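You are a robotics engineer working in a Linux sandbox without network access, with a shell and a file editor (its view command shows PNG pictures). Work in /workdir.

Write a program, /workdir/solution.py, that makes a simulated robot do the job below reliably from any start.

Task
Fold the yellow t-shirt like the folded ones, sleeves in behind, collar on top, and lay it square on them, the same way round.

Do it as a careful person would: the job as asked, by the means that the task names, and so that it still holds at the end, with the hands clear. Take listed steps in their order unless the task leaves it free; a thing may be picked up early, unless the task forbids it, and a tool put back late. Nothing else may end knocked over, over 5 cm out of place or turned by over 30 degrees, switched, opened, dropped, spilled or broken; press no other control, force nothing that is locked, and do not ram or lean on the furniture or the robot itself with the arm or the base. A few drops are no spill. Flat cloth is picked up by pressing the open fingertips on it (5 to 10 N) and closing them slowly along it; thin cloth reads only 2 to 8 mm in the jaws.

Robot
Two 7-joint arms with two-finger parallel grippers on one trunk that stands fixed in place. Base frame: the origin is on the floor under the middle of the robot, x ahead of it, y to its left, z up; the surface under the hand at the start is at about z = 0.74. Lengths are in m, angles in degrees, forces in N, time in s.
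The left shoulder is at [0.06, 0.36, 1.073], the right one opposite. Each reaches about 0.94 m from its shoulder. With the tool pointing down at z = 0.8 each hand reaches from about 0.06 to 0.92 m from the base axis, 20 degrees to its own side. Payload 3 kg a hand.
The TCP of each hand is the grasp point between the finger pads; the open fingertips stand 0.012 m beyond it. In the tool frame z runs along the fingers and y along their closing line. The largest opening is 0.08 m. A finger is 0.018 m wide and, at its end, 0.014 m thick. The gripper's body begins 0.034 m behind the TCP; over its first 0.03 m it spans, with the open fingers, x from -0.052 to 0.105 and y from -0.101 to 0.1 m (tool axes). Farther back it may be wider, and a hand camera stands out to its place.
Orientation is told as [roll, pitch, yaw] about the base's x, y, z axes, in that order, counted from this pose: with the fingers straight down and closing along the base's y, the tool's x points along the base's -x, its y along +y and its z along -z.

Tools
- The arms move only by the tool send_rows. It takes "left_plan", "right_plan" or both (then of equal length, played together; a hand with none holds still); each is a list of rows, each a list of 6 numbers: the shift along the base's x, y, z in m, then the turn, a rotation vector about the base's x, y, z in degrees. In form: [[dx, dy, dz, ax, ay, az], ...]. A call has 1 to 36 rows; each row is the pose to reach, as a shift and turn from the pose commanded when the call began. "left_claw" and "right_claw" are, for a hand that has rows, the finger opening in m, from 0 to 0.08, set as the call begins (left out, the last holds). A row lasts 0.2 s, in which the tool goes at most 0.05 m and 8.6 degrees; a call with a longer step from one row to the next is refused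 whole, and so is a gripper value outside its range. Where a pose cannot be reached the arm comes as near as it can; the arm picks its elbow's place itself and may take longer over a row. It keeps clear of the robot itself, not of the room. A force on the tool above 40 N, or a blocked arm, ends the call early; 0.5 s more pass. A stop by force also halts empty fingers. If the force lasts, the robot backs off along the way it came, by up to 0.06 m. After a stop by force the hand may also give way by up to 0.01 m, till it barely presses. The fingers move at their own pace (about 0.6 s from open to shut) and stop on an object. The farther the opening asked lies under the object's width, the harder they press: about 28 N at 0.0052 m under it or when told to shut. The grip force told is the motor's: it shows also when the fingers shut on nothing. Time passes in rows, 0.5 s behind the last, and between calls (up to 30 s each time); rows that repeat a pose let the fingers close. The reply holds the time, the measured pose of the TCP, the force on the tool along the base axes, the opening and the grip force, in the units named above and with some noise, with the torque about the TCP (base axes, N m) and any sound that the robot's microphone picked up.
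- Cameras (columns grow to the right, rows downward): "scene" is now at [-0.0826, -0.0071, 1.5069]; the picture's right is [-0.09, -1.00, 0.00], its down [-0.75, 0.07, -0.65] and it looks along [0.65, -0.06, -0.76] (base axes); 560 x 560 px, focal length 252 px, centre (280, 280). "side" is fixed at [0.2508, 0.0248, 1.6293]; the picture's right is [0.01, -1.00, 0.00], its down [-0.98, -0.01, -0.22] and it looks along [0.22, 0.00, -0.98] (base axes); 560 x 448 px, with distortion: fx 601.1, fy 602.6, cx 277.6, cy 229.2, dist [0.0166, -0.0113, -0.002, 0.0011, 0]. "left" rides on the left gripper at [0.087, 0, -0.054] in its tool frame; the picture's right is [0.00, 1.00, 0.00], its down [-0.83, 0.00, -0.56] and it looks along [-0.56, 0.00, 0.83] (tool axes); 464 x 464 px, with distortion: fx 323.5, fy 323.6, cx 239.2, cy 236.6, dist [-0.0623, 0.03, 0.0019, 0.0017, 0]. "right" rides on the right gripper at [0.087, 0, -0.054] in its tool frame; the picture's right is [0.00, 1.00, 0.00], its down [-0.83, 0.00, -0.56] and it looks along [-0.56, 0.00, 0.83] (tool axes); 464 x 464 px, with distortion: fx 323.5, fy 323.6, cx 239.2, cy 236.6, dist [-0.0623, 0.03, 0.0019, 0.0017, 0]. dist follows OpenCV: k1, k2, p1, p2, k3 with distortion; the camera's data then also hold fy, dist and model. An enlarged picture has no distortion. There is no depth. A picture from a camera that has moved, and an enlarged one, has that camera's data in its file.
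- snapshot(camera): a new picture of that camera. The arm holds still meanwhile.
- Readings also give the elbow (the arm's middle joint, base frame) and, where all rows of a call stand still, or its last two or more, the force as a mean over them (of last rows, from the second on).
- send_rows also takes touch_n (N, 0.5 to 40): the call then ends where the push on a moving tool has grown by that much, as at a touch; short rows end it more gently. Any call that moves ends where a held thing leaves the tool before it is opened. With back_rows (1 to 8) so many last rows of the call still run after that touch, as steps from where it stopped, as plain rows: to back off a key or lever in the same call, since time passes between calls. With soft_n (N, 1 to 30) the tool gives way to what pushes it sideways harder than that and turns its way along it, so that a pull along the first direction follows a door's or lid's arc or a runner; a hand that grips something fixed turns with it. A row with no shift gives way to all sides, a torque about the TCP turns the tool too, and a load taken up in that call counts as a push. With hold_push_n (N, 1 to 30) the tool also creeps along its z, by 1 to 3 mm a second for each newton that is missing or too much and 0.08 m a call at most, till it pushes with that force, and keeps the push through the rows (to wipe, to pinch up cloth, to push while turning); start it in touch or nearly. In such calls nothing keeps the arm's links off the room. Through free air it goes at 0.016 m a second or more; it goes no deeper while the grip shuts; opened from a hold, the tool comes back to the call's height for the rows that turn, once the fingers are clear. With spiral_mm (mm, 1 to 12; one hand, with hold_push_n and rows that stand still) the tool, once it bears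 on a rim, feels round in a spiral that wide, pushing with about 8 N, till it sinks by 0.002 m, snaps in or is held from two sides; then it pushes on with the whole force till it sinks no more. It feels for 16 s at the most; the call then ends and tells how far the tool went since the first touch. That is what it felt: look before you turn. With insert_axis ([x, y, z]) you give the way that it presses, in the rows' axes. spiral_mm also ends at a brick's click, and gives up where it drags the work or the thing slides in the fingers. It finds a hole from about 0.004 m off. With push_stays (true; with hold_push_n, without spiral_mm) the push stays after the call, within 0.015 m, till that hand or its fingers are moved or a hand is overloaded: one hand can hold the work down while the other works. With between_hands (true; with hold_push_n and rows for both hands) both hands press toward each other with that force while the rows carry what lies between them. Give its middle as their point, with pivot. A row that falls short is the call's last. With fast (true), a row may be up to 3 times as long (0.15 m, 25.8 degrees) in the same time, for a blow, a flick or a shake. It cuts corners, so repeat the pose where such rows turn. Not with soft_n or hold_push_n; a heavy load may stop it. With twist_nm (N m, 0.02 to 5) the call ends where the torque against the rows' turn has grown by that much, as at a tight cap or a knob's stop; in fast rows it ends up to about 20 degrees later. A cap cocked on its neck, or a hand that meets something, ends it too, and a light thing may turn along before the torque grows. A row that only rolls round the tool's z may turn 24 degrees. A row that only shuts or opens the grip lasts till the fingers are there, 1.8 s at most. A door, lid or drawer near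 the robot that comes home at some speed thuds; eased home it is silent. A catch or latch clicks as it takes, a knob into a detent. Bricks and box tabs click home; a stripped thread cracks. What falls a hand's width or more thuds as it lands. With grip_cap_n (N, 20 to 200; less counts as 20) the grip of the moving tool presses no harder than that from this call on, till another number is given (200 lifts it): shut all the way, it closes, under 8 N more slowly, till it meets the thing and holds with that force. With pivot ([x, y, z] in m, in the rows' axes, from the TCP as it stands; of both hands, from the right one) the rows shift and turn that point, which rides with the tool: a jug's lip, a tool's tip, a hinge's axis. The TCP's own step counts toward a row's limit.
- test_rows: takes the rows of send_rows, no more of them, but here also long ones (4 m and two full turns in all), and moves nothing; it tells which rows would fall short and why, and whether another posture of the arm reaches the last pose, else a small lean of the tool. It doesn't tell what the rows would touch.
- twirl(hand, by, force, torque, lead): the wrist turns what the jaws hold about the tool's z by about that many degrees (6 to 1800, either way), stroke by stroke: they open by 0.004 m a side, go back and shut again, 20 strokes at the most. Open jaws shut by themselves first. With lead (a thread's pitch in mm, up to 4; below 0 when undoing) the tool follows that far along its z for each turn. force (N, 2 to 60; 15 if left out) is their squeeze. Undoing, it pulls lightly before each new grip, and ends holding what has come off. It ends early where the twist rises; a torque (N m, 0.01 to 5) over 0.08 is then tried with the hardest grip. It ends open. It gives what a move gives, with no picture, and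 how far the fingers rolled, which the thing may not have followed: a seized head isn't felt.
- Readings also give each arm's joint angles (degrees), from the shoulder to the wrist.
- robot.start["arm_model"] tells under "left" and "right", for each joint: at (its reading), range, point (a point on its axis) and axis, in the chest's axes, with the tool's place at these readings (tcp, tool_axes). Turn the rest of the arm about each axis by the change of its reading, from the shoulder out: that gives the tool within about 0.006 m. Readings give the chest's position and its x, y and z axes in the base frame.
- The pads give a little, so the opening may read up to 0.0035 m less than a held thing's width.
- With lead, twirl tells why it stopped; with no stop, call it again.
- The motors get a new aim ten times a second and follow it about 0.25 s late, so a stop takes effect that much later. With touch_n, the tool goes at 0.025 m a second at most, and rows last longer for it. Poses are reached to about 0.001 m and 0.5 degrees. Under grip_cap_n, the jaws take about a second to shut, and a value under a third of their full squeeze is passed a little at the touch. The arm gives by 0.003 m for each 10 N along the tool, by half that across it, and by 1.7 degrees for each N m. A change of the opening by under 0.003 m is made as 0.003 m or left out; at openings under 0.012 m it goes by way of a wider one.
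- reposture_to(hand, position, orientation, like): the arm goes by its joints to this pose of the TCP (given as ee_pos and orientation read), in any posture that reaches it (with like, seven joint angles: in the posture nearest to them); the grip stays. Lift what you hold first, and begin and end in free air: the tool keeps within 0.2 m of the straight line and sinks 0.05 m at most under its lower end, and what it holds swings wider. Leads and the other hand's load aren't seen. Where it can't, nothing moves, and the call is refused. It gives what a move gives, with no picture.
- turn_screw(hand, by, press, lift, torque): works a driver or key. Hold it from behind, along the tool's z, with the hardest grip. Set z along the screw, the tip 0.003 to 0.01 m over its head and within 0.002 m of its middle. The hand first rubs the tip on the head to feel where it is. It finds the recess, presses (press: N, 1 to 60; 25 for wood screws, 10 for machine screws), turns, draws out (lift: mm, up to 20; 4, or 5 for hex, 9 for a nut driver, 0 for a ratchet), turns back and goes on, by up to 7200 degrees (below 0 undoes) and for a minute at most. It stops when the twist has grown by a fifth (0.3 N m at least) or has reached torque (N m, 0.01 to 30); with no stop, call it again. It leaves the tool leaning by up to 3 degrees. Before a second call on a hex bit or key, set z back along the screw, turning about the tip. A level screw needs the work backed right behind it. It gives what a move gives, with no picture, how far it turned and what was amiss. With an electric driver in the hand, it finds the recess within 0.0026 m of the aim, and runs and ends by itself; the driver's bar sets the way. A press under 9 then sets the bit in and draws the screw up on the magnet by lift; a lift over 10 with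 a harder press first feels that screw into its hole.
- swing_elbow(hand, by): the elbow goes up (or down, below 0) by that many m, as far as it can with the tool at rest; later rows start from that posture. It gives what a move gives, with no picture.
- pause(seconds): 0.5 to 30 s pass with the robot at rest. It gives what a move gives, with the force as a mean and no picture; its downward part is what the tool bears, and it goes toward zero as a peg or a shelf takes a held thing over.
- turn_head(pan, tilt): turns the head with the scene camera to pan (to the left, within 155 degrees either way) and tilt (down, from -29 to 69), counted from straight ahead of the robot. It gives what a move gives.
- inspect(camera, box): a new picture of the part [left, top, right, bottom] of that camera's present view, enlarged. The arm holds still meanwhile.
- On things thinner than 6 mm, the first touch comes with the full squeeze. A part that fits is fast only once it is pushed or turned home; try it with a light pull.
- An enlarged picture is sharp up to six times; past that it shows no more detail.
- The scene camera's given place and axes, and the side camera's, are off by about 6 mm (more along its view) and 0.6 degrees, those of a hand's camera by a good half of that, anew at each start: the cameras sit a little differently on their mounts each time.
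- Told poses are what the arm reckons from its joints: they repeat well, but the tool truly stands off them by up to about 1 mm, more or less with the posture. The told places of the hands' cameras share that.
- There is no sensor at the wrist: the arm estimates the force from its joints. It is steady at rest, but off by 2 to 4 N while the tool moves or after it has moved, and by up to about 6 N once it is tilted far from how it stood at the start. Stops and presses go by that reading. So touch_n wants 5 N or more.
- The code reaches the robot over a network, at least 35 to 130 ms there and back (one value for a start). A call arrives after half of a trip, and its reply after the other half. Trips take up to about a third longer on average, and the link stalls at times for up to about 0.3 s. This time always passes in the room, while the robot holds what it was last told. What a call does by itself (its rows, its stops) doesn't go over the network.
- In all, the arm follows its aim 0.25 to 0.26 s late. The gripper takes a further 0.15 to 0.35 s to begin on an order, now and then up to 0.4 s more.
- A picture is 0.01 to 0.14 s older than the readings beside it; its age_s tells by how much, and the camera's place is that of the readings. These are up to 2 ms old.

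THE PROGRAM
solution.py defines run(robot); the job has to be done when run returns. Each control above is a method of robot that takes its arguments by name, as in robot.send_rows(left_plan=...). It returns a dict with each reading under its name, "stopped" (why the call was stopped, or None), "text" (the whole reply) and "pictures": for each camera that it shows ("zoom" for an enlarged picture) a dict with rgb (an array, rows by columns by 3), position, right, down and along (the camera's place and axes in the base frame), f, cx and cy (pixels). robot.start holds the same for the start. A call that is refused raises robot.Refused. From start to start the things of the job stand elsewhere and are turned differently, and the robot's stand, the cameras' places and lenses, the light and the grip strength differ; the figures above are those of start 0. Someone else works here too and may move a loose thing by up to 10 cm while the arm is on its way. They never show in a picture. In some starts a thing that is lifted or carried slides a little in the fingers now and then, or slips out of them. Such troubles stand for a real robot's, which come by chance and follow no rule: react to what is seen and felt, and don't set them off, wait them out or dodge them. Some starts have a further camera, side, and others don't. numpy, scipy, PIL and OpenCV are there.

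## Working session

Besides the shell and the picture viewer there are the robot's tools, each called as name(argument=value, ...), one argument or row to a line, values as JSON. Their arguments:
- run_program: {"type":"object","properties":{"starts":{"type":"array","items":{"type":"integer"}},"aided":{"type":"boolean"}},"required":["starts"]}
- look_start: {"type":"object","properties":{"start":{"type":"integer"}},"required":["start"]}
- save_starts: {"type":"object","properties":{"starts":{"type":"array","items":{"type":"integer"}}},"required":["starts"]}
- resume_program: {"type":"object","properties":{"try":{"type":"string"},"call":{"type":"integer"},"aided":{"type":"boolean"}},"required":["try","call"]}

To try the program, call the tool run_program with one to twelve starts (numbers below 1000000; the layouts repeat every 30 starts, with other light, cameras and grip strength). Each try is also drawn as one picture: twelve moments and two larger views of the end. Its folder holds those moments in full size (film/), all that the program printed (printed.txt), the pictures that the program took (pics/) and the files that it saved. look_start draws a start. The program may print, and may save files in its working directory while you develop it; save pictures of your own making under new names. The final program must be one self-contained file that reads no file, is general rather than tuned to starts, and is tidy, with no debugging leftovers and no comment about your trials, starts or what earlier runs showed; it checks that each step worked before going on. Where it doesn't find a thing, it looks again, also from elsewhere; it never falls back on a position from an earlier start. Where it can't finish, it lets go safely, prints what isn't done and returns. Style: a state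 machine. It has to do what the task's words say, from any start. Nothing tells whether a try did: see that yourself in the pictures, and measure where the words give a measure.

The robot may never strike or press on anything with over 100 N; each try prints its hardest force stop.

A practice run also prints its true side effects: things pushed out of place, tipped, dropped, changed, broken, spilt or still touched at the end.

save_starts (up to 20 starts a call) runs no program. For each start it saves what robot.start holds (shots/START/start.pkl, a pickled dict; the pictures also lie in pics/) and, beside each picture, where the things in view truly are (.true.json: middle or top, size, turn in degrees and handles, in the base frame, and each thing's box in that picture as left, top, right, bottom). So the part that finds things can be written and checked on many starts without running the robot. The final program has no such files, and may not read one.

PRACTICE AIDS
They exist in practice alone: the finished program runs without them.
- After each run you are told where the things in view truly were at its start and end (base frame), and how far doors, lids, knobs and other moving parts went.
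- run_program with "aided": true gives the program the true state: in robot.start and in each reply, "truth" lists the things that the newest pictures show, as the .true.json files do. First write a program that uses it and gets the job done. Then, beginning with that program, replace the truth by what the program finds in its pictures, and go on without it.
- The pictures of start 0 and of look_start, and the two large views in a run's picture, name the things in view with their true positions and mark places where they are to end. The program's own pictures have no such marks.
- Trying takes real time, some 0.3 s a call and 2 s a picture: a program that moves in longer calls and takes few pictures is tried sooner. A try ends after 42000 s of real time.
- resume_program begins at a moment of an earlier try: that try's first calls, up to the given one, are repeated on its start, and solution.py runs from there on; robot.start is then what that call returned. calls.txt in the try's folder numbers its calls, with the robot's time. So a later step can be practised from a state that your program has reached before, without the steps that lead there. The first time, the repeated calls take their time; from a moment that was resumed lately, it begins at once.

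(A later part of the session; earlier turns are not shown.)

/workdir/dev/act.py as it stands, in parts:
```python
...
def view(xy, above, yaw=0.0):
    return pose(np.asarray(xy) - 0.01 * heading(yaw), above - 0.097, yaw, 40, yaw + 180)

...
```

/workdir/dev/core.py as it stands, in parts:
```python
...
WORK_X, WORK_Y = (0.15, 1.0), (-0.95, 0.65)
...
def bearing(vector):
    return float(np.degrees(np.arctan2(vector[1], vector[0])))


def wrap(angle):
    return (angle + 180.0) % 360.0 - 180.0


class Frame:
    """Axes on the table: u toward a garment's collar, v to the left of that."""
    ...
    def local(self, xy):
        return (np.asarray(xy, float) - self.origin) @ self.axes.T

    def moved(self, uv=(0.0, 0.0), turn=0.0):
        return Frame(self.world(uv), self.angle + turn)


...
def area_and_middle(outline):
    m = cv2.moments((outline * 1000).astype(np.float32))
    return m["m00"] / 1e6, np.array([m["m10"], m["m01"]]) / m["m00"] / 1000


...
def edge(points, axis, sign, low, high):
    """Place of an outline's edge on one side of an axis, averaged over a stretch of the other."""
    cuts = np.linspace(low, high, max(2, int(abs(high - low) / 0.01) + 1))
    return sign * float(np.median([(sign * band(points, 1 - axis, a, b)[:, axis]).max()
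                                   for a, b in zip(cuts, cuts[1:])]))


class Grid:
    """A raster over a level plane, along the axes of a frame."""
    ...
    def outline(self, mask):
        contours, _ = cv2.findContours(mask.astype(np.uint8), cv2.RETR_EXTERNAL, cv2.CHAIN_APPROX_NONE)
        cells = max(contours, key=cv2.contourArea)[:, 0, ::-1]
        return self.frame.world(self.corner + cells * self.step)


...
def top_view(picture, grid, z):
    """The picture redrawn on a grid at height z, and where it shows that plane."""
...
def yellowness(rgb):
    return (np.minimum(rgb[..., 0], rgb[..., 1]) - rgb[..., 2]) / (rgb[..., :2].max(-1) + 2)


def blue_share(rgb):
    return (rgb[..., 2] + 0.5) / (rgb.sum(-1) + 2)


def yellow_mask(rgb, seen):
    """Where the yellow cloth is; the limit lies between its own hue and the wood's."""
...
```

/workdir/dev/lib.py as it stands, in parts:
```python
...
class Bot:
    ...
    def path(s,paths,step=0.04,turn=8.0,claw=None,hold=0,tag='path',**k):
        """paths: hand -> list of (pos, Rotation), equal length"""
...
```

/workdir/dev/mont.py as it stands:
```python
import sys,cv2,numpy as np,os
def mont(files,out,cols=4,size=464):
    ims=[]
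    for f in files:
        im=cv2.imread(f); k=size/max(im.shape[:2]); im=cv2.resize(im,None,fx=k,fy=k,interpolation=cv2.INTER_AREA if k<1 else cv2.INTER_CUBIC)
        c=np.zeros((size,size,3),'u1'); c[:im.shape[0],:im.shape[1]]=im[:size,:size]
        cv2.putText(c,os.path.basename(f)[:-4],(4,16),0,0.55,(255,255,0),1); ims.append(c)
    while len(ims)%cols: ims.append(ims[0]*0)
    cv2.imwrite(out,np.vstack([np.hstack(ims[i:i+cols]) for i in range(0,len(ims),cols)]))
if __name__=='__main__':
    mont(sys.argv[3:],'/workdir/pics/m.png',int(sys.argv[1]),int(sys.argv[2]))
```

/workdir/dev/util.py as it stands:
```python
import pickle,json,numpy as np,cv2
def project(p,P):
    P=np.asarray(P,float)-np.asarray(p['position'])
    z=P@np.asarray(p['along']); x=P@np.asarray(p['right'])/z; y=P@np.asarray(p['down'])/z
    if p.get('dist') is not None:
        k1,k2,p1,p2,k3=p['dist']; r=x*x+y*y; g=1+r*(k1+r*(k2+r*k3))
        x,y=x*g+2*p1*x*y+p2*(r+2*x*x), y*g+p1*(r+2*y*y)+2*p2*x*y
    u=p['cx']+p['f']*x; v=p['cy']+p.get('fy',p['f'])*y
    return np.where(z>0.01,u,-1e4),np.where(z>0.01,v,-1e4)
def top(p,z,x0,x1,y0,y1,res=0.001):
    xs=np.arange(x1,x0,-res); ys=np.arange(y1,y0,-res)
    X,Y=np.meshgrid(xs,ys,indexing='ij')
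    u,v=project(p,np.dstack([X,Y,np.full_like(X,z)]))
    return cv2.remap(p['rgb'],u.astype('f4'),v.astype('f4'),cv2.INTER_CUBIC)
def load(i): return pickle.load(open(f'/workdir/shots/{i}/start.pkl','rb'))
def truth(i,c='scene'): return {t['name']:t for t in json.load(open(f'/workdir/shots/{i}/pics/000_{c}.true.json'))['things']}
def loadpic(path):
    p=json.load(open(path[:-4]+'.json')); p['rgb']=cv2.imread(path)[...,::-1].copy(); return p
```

View /workdir/pics/m.png

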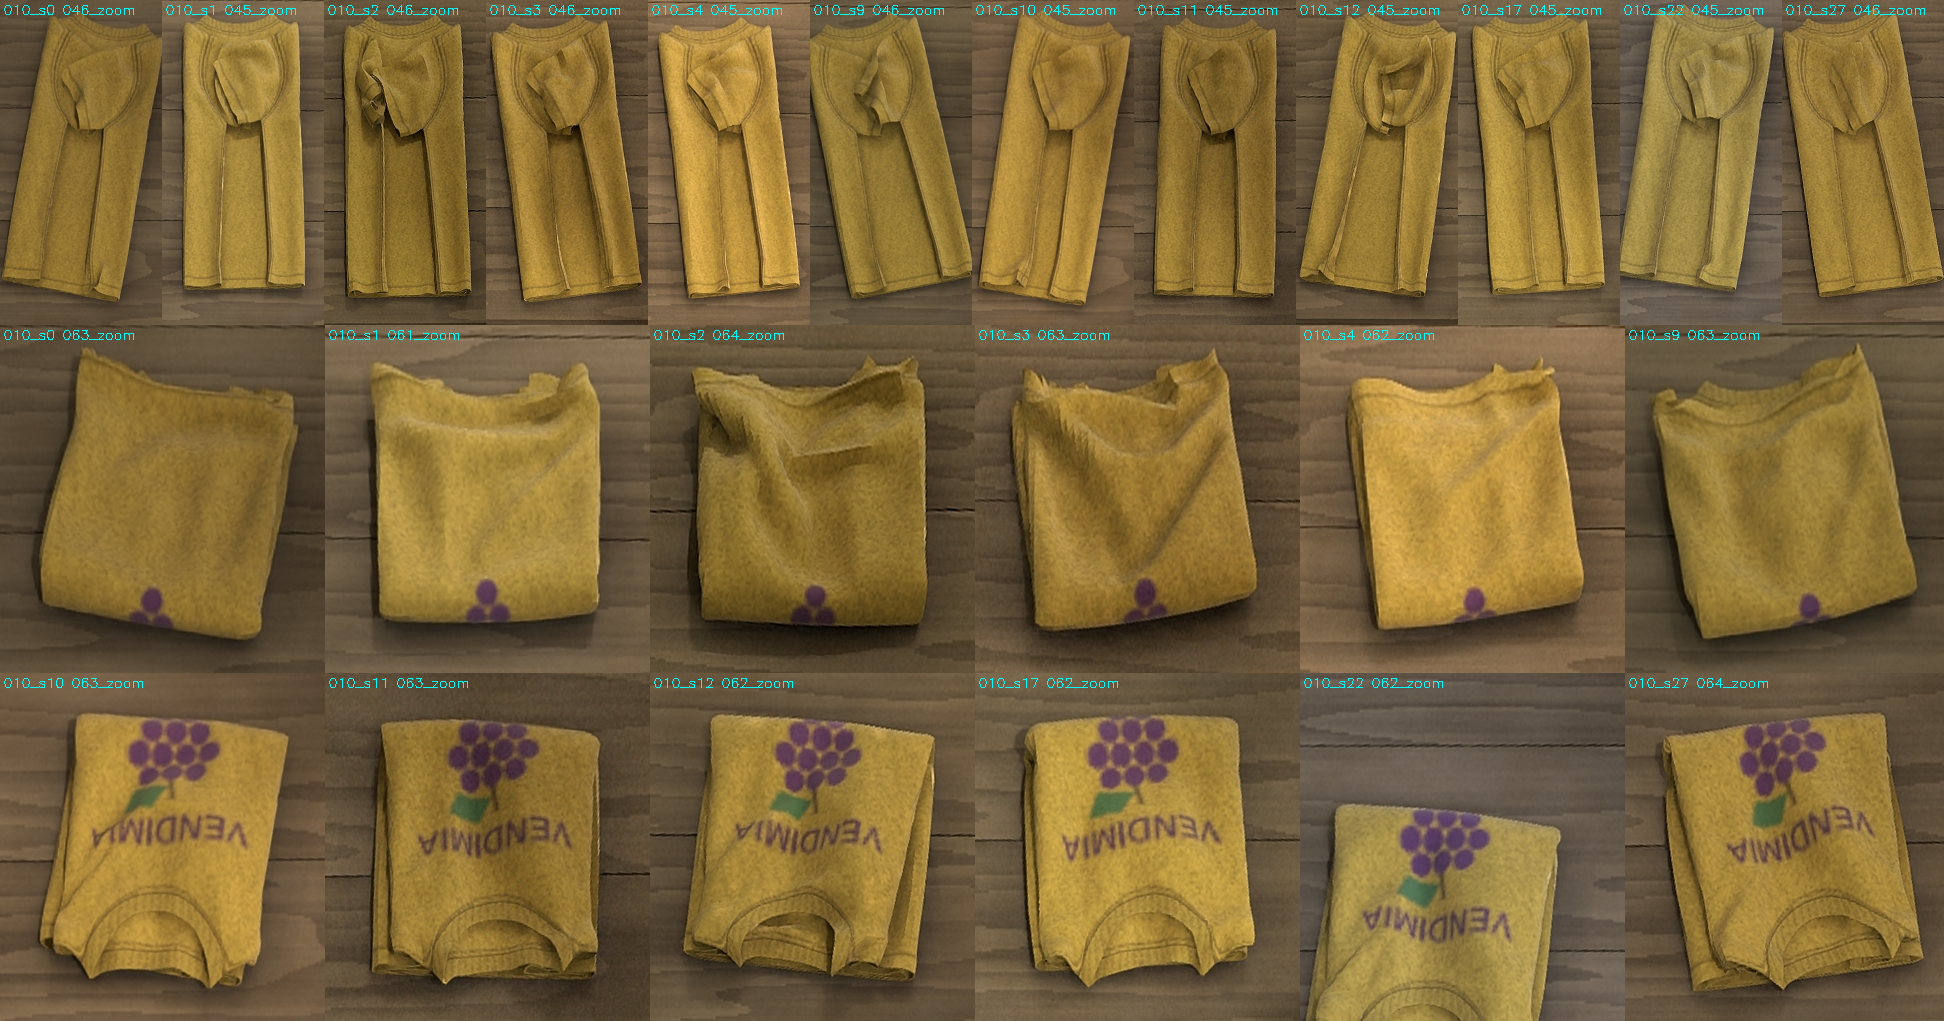

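View /workdir/pics/m2.png

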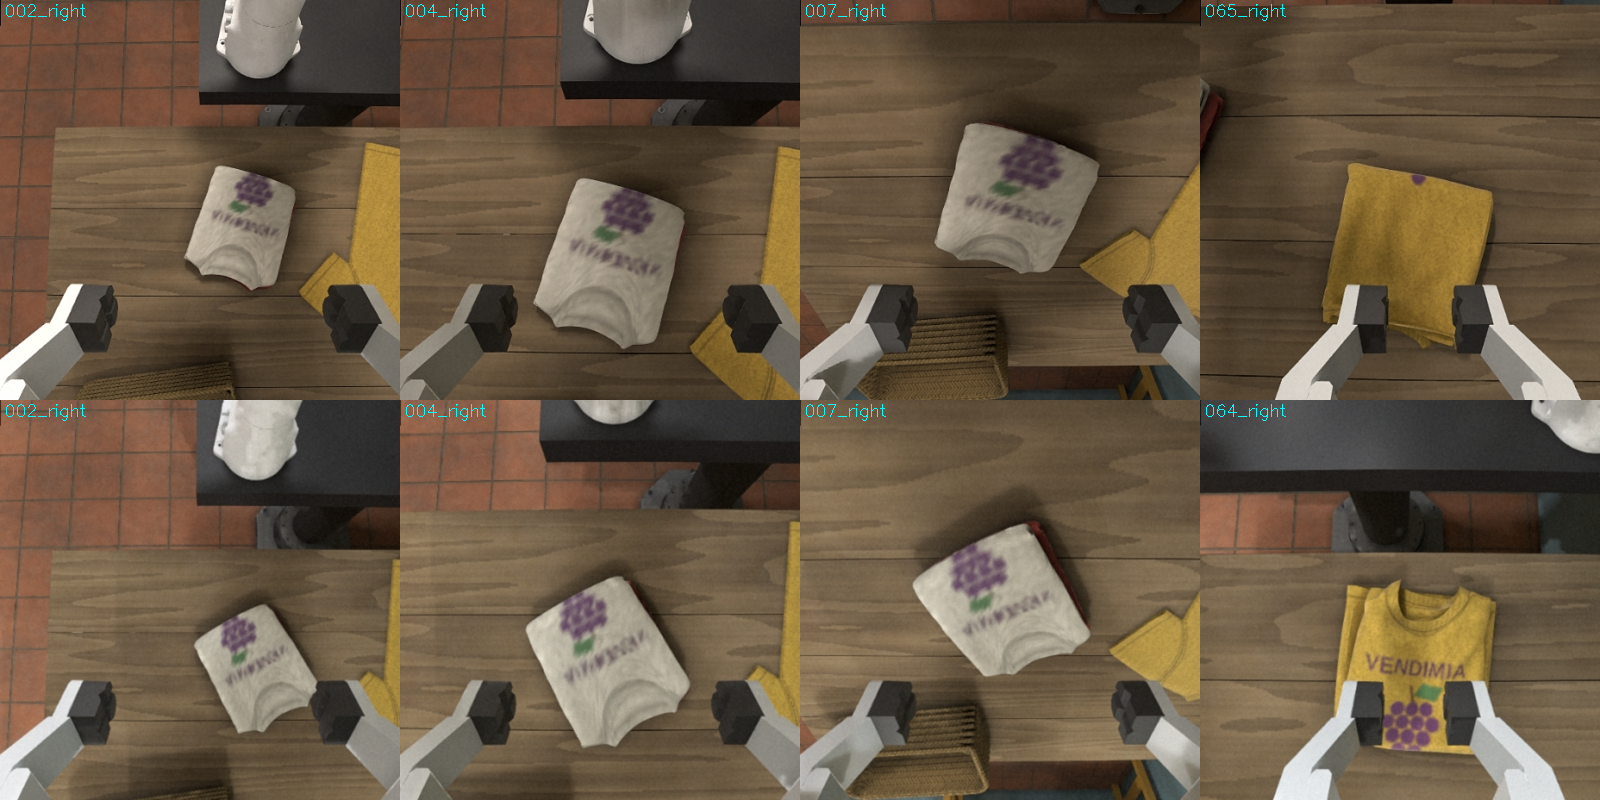

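```bash
cd /workdir && for s in 10 11 12 17 22 27; do echo "s$s" $(grep -h closeup runs/010_start$s/log.txt | sed 's/lens.*//; s/closeup//' | tr '\n' ';'); grep -h closeup runs/010_start$s/log.txt | tail -2 | sed 's/.*lens//' | tr '\n' ' '; echo; done; python3 dev/mont.py 4 400 $(for s in 12 11; do ls runs/010_start$s/pics/*left.png | tail -1; ls runs/010_start$s/pics/*right.png | tail -2 | head -1; done)  $(for s in 10 11 17 27; do ls runs/010_start$s/pics/*right.png | tail -1; done)
```

```text
s10 right [-0.014 0.015] 0.995 ; left [-0.013 0.012] 0.996 ; left [-0.015 0.016] 0.996 ; right [-0.014 0.013] 0.997 ; left [-0.011 0.021] 0.988 ; right [-0.012 0.009] 0.995 ;
 [[0.0044, -0.0067]]  [[0.0038, -0.0066], [0.004, -0.0066], [0.0038, -0.0072]] 
s11 right [-0.01 -0.002] 0.994 ; left [-0.006 0.001] 0.996 ; left [-0.012 -0.002] 0.994 ; right [-0.005 -0.008] 0.994 ; left [-0.003 0.002] 0.986 ; right [-0.005 -0.009] 0.988 ;
 [[-0.0016, -0.0014], [-0.0023, -0.0012], [-0.0011, -0.0018]]  [[-0.0005, -0.005], [0.0004, -0.0052], [0.001, -0.0041]] 
s12 right [-0.006 0.01 ] 0.995 ; left [-0.003 0.013] 0.996 ; left [-0.007 0.008] 0.996 ; right [0. 0.006] 0.997 ; left [-0.002 0.013] 0.986 ; right [-0.001 0.004] 0.992 ;
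 [[-0.0029, -0.0018], [-0.0035, -0.0013], [-0.0029, -0.0021]]  [[-0.0036, -0.0008], [-0.0028, -0.001], [-0.0027, -0.0006]] 
s17 right [0.008 0.001] 0.996 ; left [0.011 0.006] 0.996 ; left [0.008 0.003] 0.996 ; right [0.012 0.002] 0.995 ; left [0.013 0.006] 0.984 ; right [0.011 0. ] 0.987 ;
 [[-0.0013, -0.0039], [-0.0006, -0.0034]]  [[0.0018, 0.0006], [0.0017, 0.0005], [0.0019, 0.0004]] 
s22 right [-0.005 0.001] 0.995 ; left [-0.002 0.008] 0.996 ; left [-0.007 0.001] 0.996 ; right [ 0. -0.005] 0.997 ; left [0.003 0.007] 0.989 ; right [ 0.003 -0.006] 0.988 ;
 []  [[0.0033, -0.0029], [0.0035, -0.0033], [0.0035, -0.0029]] 
s27 right [-0.006 -0.004] 0.995 ; left [-0.003 -0.003] 0.996 ; left [-0.007 -0.005] 0.995 ; right [-0.004 -0.012] 0.995 ; left [ 0.001 -0.001] 0.99 ; right [-0.002 -0.013] 0.987 ;
 [[-0.0002, -0.0022], [0.001, -0.0039]]  [[0.0037, -0.0036], [0.004, -0.0036], [0.0038, -0.0032]] 
```

View /workdir/pics/m.png

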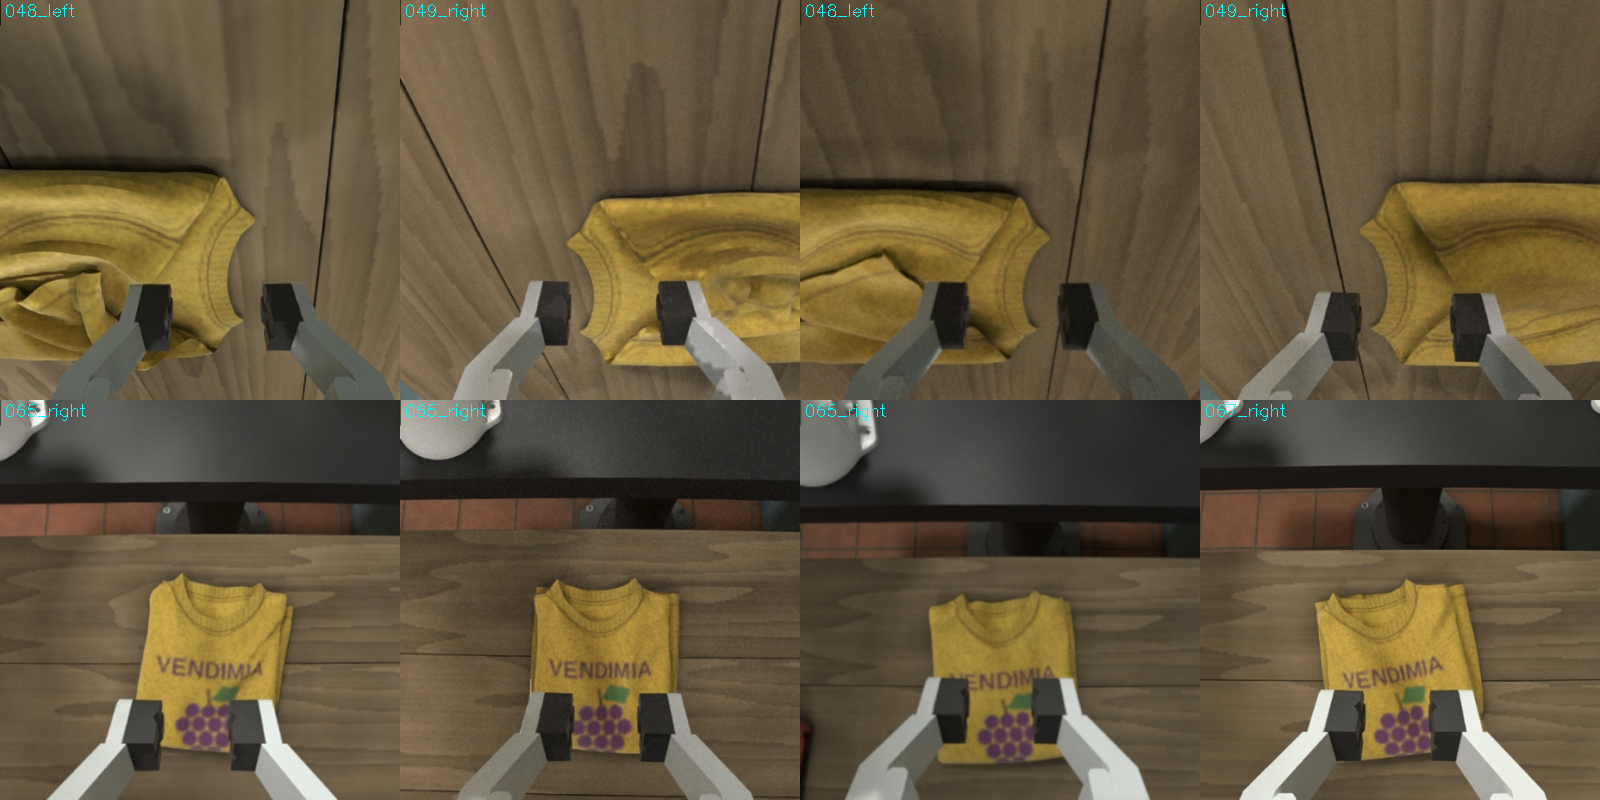

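```bash
cd /workdir && cat > dev/pile.py <<'E'


# ---------------------------------------------------------------- folded shirts

def hull(outline):
    """The convex hull of an outline, as closely spaced points."""
    corners = cv2.convexHull(outline.astype(np.float32))[:, 0].astype(float)
    return np.vstack([np.linspace(a, b, 2 + int(np.linalg.norm(b - a) / 0.001))
                      for a, b in zip(corners, np.roll(corners, -1, 0))])


def pale_mask(rgb, seen):
    """Where things are paler than the wood, as the top shirt of the pile is."""
    share = blue_share(rgb)
    wooden = seen & (yellowness(rgb) > 0.05) & ~yellow_mask(rgb, seen)
    if wooden.sum() < 50:
        return np.zeros_like(seen)
    wood = np.median(share[wooden])
    pale = seen & (share > wood + 0.035)
    if pale.sum() < 50:
        return pale
    return ndimage.binary_opening(seen & (share > (wood + np.percentile(share[pale], 35)) / 2), iterations=2)


def pale_patches(picture, z, step=0.002):
    """Outlines of the pale patches on the table, each with whether it is wholly in view."""
    grid = Grid(Frame(), (0.2, 0.95), WORK_Y, step)
    rgb, seen = top_view(picture, grid, z)
    seen[[0, -1]] = seen[:, [0, -1]] = False
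    labels, count = ndimage.label(ndimage.binary_closing(pale_mask(rgb, seen), iterations=2))
    sizes = np.bincount(labels.ravel()) * step ** 2
    patches = [ndimage.binary_fill_holes(labels == label) for label in np.argsort(-sizes)
               if label and 0.008 < sizes[label] < 0.09]
    return [(grid.outline(patch), not (ndimage.binary_dilation(patch, iterations=3) & ~seen).any())
            for patch in patches]


class Folded:
    """A folded shirt: its outline, its size and a frame at its middle."""

    def __init__(self, outline, angle=None):
        self.outline, rim = outline, hull(outline)
        middle = area_and_middle(rim)[1]
        if angle is None:
            angle = cv2.minAreaRect(rim.astype(np.float32))[2]
            angle = wrap(max(angle + np.arange(4) * 90.0, key=lambda a: self.notch(Frame(middle, a))))
        for _ in range(2):
            points = Frame(middle, angle).local(rim)
            near, far = ([edge(points, 1, side, low, low + 0.03) for side in (1, -1)] for low in (-0.075, 0.035))
            left, right = (edge(points, 0, -1, low, low + 0.03) for low in (0.025, -0.055))
            angle += (2 * bearing([0.11, np.mean(far) - np.mean(near)]) + bearing([0.08, right - left])) / 3
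        points = Frame(middle, angle).local(rim)
        self.back, self.front = edge(points, 0, -1, -0.04, 0.04), edge(points, 0, 1, -0.04, 0.04)
        self.left, self.right = (edge(points, 1, side, -0.07, 0.07) for side in (1, -1))
        self.frame = Frame(middle, angle).moved(((self.back + self.front) / 2, (self.left + self.right) / 2))
        self.length, self.width = self.front - self.back, self.left - self.right
        self.fill = area_and_middle(rim)[0] / (self.length * self.width)

    def notch(self, frame):
        """How deep the outline is cut in at the middle of the end that a frame points to."""
        return (edge(frame.local(hull(self.outline)), 0, 1, -0.02, 0.02)
                - edge(frame.local(self.outline), 0, 1, -0.02, 0.02))
E
cat > dev/t2.py <<'E'
import sys,glob; sys.path.insert(0,'/workdir/dev')
from util import loadpic,truth
exec(open('dev/core.py').read()); exec(open('dev/pile.py').read())
np.set_printoptions(precision=3,suppress=True)
def lp(f,last=322):
    p=loadpic(f)
    for k in ("position","right","down","along"): p[k]=np.array(p[k],float)
    p['last_row']=last; return p
if __name__=='__main__':
  for s in (0,1,2,3,4,9,10,11,12,17,22,27):
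    T={}
    for c in ('scene','side','left','right'):
        try: T.update(truth(s,c))
        except Exception: pass
    w=T['folded white t-shirt']; W=Frame(w['centre'][:2],w['yaw']+90)
    out=f'{s:2d}'
    for f in sorted(glob.glob(f'runs/010_start{s}/pics/*right.png'))[1:4]:
        P=pale_patches(lp(f,440 if 0 else 325),0.772)
        good=[o for o,whole in P if whole]
        if good:
            F=Folded(good[0]); n=[round(F.notch(F.frame.moved(turn=a))*1000) for a in (0,90,180,270)]
            out+=f" | {len(P)} d={W.local(F.frame.origin)} a={F.frame.angle-W.angle:.1f} {F.length:.3f}x{F.width:.3f} f{F.fill:.2f} {n}"
        else: out+=f' | {len(P)} cut'
    print(out)
E
python3 dev/t2.py
```

```text
 0 | 1 cut | 1 cut | 1 d=[-0.006  0.007] a=0.8 0.220x0.181 f0.95 [11, 0, 0, 1]
 1 | 1 cut | 1 cut | 1 d=[-0.011  0.002] a=0.5 0.220x0.180 f0.96 [10, 1, 0, 0]
 2 | 2 cut | 2 cut | 1 d=[-0.005  0.   ] a=1.0 0.222x0.181 f0.95 [12, 0, 1, 1]
 3 | 2 cut | 2 cut | 1 d=[-0.008 -0.004] a=0.9 0.220x0.182 f0.95 [11, 0, 0, 1]
 4 | 1 cut | 1 cut | 1 d=[-0.007  0.   ] a=0.4 0.219x0.181 f0.95 [11, 0, 1, 2]
 9 | 2 cut | 2 cut | 1 d=[ 0.002 -0.004] a=1.2 0.223x0.181 f0.95 [12, 0, 1, 1]
10 | 1 cut | 1 cut | 1 d=[-0.005 -0.01 ] a=0.3 0.223x0.183 f0.95 [12, 0, 1, 0]
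11 | 1 cut | 2 cut | 1 d=[-0.     0.003] a=-0.2 0.223x0.183 f0.95 [12, 0, 0, 1]
12 | 2 cut | 2 cut | 1 d=[-0.002 -0.001] a=0.6 0.218x0.178 f0.95 [11, 0, 0, 0]
17 | 1 cut | 1 cut | 1 d=[-0.007 -0.003] a=0.7 0.218x0.180 f0.95 [11, 0, 1, 1]
22 | 1 cut | 2 cut | 1 d=[-0.006 -0.008] a=0.9 0.224x0.183 f0.95 [12, 1, 1, 0]
27 | 2 cut | 2 cut | 1 d=[-0.004 -0.007] a=0.3 0.224x0.182 f0.95 [12, 0, 1, 0]
```

```bash
cd /workdir && grep -h -A0 " test" runs/*/log.txt | cut -c1-420 | sort -u | head -8; grep -h '!!' runs/0*/log.txt | sed 's/.*!! //' | cut -c1-200 | sed 's/[0-9.]\+/N/g' | sort | uniq -c | sort -rn | head -20; grep -l test_rows runs/*/printed.txt runs/*/calls.txt | head -3
```

```text
(no output)
```

```bash
cd /workdir && ls runs | head -30 | tr '\n' ' '; grep -rl "test" runs/*/calls.txt runs/*/printed.txt | head; grep -rh "!!" runs/*/printed.txt runs/*/log.txt | cut -c1-330 | head -8; head -5 runs/010_start0/calls.txt; cat > solution.py <<'E'
def run(robot):
    f=open('log.txt','w')
    for rows in ([[0,0,-0.05,0,0,0]],[[-0.1,0,-0.1,0,0,0],[-0.5,-0.1,-0.1,0,0,0],[0.9,0,0,0,0,0]]):
        r=robot.test_rows(right_plan=rows); print({k:v for k,v in r.items()},file=f)
    r=robot.send_rows(right_plan=[[0.045*i,0,0,0,0,0] for i in range(1,15)]); print(r['stopped'],r['text'][:500],file=f)
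    r=robot.turn_head(pan=-30,tilt=50); print(list(r),list(r['pictures']),file=f)
    try: robot.reposture_to(hand='right',position=[1.5,0,1],orientation=[0,0,0])
    except robot.Refused as e: print('refused',e,file=f)
E
```

```text
003_start0 004_start0 004_start1 004_start2 005_start0 005_start1 005_start2 005_start3 005_start4 005_start5 005_start6 005_start7 006_start5 006_start9 007_start0 007_start1 007_start2 007_start25 007_start3 007_start4 007_start5 007_start9 008_start0 008_start1 008_start2 008_start25 008_start3 008_start4 008_start5 008_start9 1 2.2 s send_rows
2 2.2 s snapshot
3 3.6 s send_rows
4 3.7 s snapshot
5 5.5 s send_rows
```

run_program(
  starts=[0],
  aided=true,
)

```text
start 0: the program ran to its end; ended at 4 s after 5 calls; force stops 0; side effects: none; picture: runs/011_start0/film.png
truly, at the start (base frame, m): yellow t-shirt middle [0.536, -0.012, 0.742], its own corners (two of the hem, then the upper outer ends) [[0.277, -0.13, 0.742], [0.341, 0.196, 0.742], [0.698, 0.213, 0.743], [0.6, -0.282, 0.743]], the middle of its top edge [0.735, -0.051, 0.742], 100% lying open; folded white t-shirt middle [0.462, -0.406, 0.771], turned -108.0 degrees; folded red t-shirt middle [0.471, -0.405, 0.75], turned -110.0 degrees
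truly, at the end (base frame, m): yellow t-shirt middle [0.536, -0.012, 0.742], its own corners (two of the hem, then the upper outer ends) [[0.277, -0.13, 0.742], [0.341, 0.196, 0.742], [0.698, 0.213, 0.743], [0.6, -0.282, 0.743]], the middle of its top edge [0.735, -0.051, 0.742], 100% lying open; linen basket middle [0.835, -0.57, 0.785], turned -82.0 degrees
```

```bash
cd /workdir && cut -c1-900 runs/011_start0/log.txt
```

```text
{'stopped': None, 'text': 'every row is in reach', 'every row is in reach': '', 'truth': [{'name': 'yellow t-shirt', 'centre': [0.536, -0.012, 0.742], 'corners': [[0.277, -0.13, 0.742], [0.6, -0.282, 0.743], [0.698, 0.213, 0.743], [0.341, 0.196, 0.742]], 'top_z': 0.748, 'own_corners': [[0.277, -0.13, 0.742], [0.341, 0.196, 0.742], [0.698, 0.213, 0.743], [0.6, -0.282, 0.743]], 'lies_open': 1.0, 'neck': [0.735, -0.051, 0.742]}, {'name': 'folded white t-shirt', 'centre': [0.462, -0.406, 0.771], 'size': [0.189, 0.229, 0.021], 'yaw': -108.0, 'tilt': 0, 'foot_top_z': [0.761, 0.782]}, {'name': 'folded red t-shirt', 'centre': [0.471, -0.405, 0.75], 'size': [0.189, 0.229, 0.021], 'yaw': -110.0, 'tilt': 0, 'foot_top_z': [0.738, 0.762]}], 'pictures': {}}
{'stopped': None, 'text': 'right hand would fall short: row 2, 3 (row 2: joint 2, 4 at its end (1 is at the shoulder); short by 0.226 m and 0.0 degrees; no clear posture reaches the last pose from here)', 'right hand would fall short': 'row 2, 3 (row 2: joint 2, 4 at its end (1 is at the shoulder); short by 0.226 m and 0.0 degrees; no clear posture reaches the last pose from here)', 'truth': [{'name': 'yellow t-shirt', 'centre': [0.536, -0.012, 0.742], 'corners': [[0.277, -0.13, 0.742], [0.6, -0.282, 0.743], [0.698, 0.213, 0.743], [0.341, 0.196, 0.742]], 'top_z': 0.748, 'own_corners': [[0.277, -0.13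, 0.742], [0.341, 0.196, 0.742], [0.698, 0.213, 0.743], [0.6, -0.282, 0.743]], 'lies_open': 1.0, 'neck': [0.735, -0.051, 0.742]}, {'name': 'folded white t-shirt', 'centre': [0.462, -0.406, 0.771], 'size': [0.189, 0.229, 0.021], 'yaw': -108.0, 'tilt': 0, 'foot_top_z': [0.761, 0.782]}, {'name': 
None clock: 2.3
left_ee_pos: [0.5307, 0.2177, 0.9809]
left_orientation: [0.1, -0.1, 0.0]
left_wrist_force: [-0.9, -0.9, 0.4]
left_moment: [-0.08, -0.3, -0.04]
left_finger_gap: 0.0799
left_grip_force: 0.1
left_joint angles: [11.8, -2.5, 5.0, 136.0, 0.1, 46.5, 16.8]
left_elbow: [0.1249, 0.3388, 1.392]
right_ee_pos: [0.8385, -0.2158, 1.0162]
right_orientation: [0.0, -0.1, 0.0]
right_wrist_force: [0.4, -0.5, -0.6]
right_moment: [0.05, -0.18, -0.17]
right_finger_gap: 0.0799
right_grip_force: 0.0
right_joi
['stopped', 'text', 'clock', 'left_ee_pos', 'left_orientation', 'left_wrist_force', 'left_moment', 'left_finger_gap', 'left_grip_force', 'left_joint angles', 'left_elbow', 'right_ee_pos', 'right_orientation', 'right_wrist_force', 'right_moment', 'right_finger_gap', 'right_grip_force', 'right_joint angles', 'right_elbow', 'chest position', 'chest axes', 'head pan, tilt', 'truth', 'pictures'] []
refused it found no way there; nothing moved
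```

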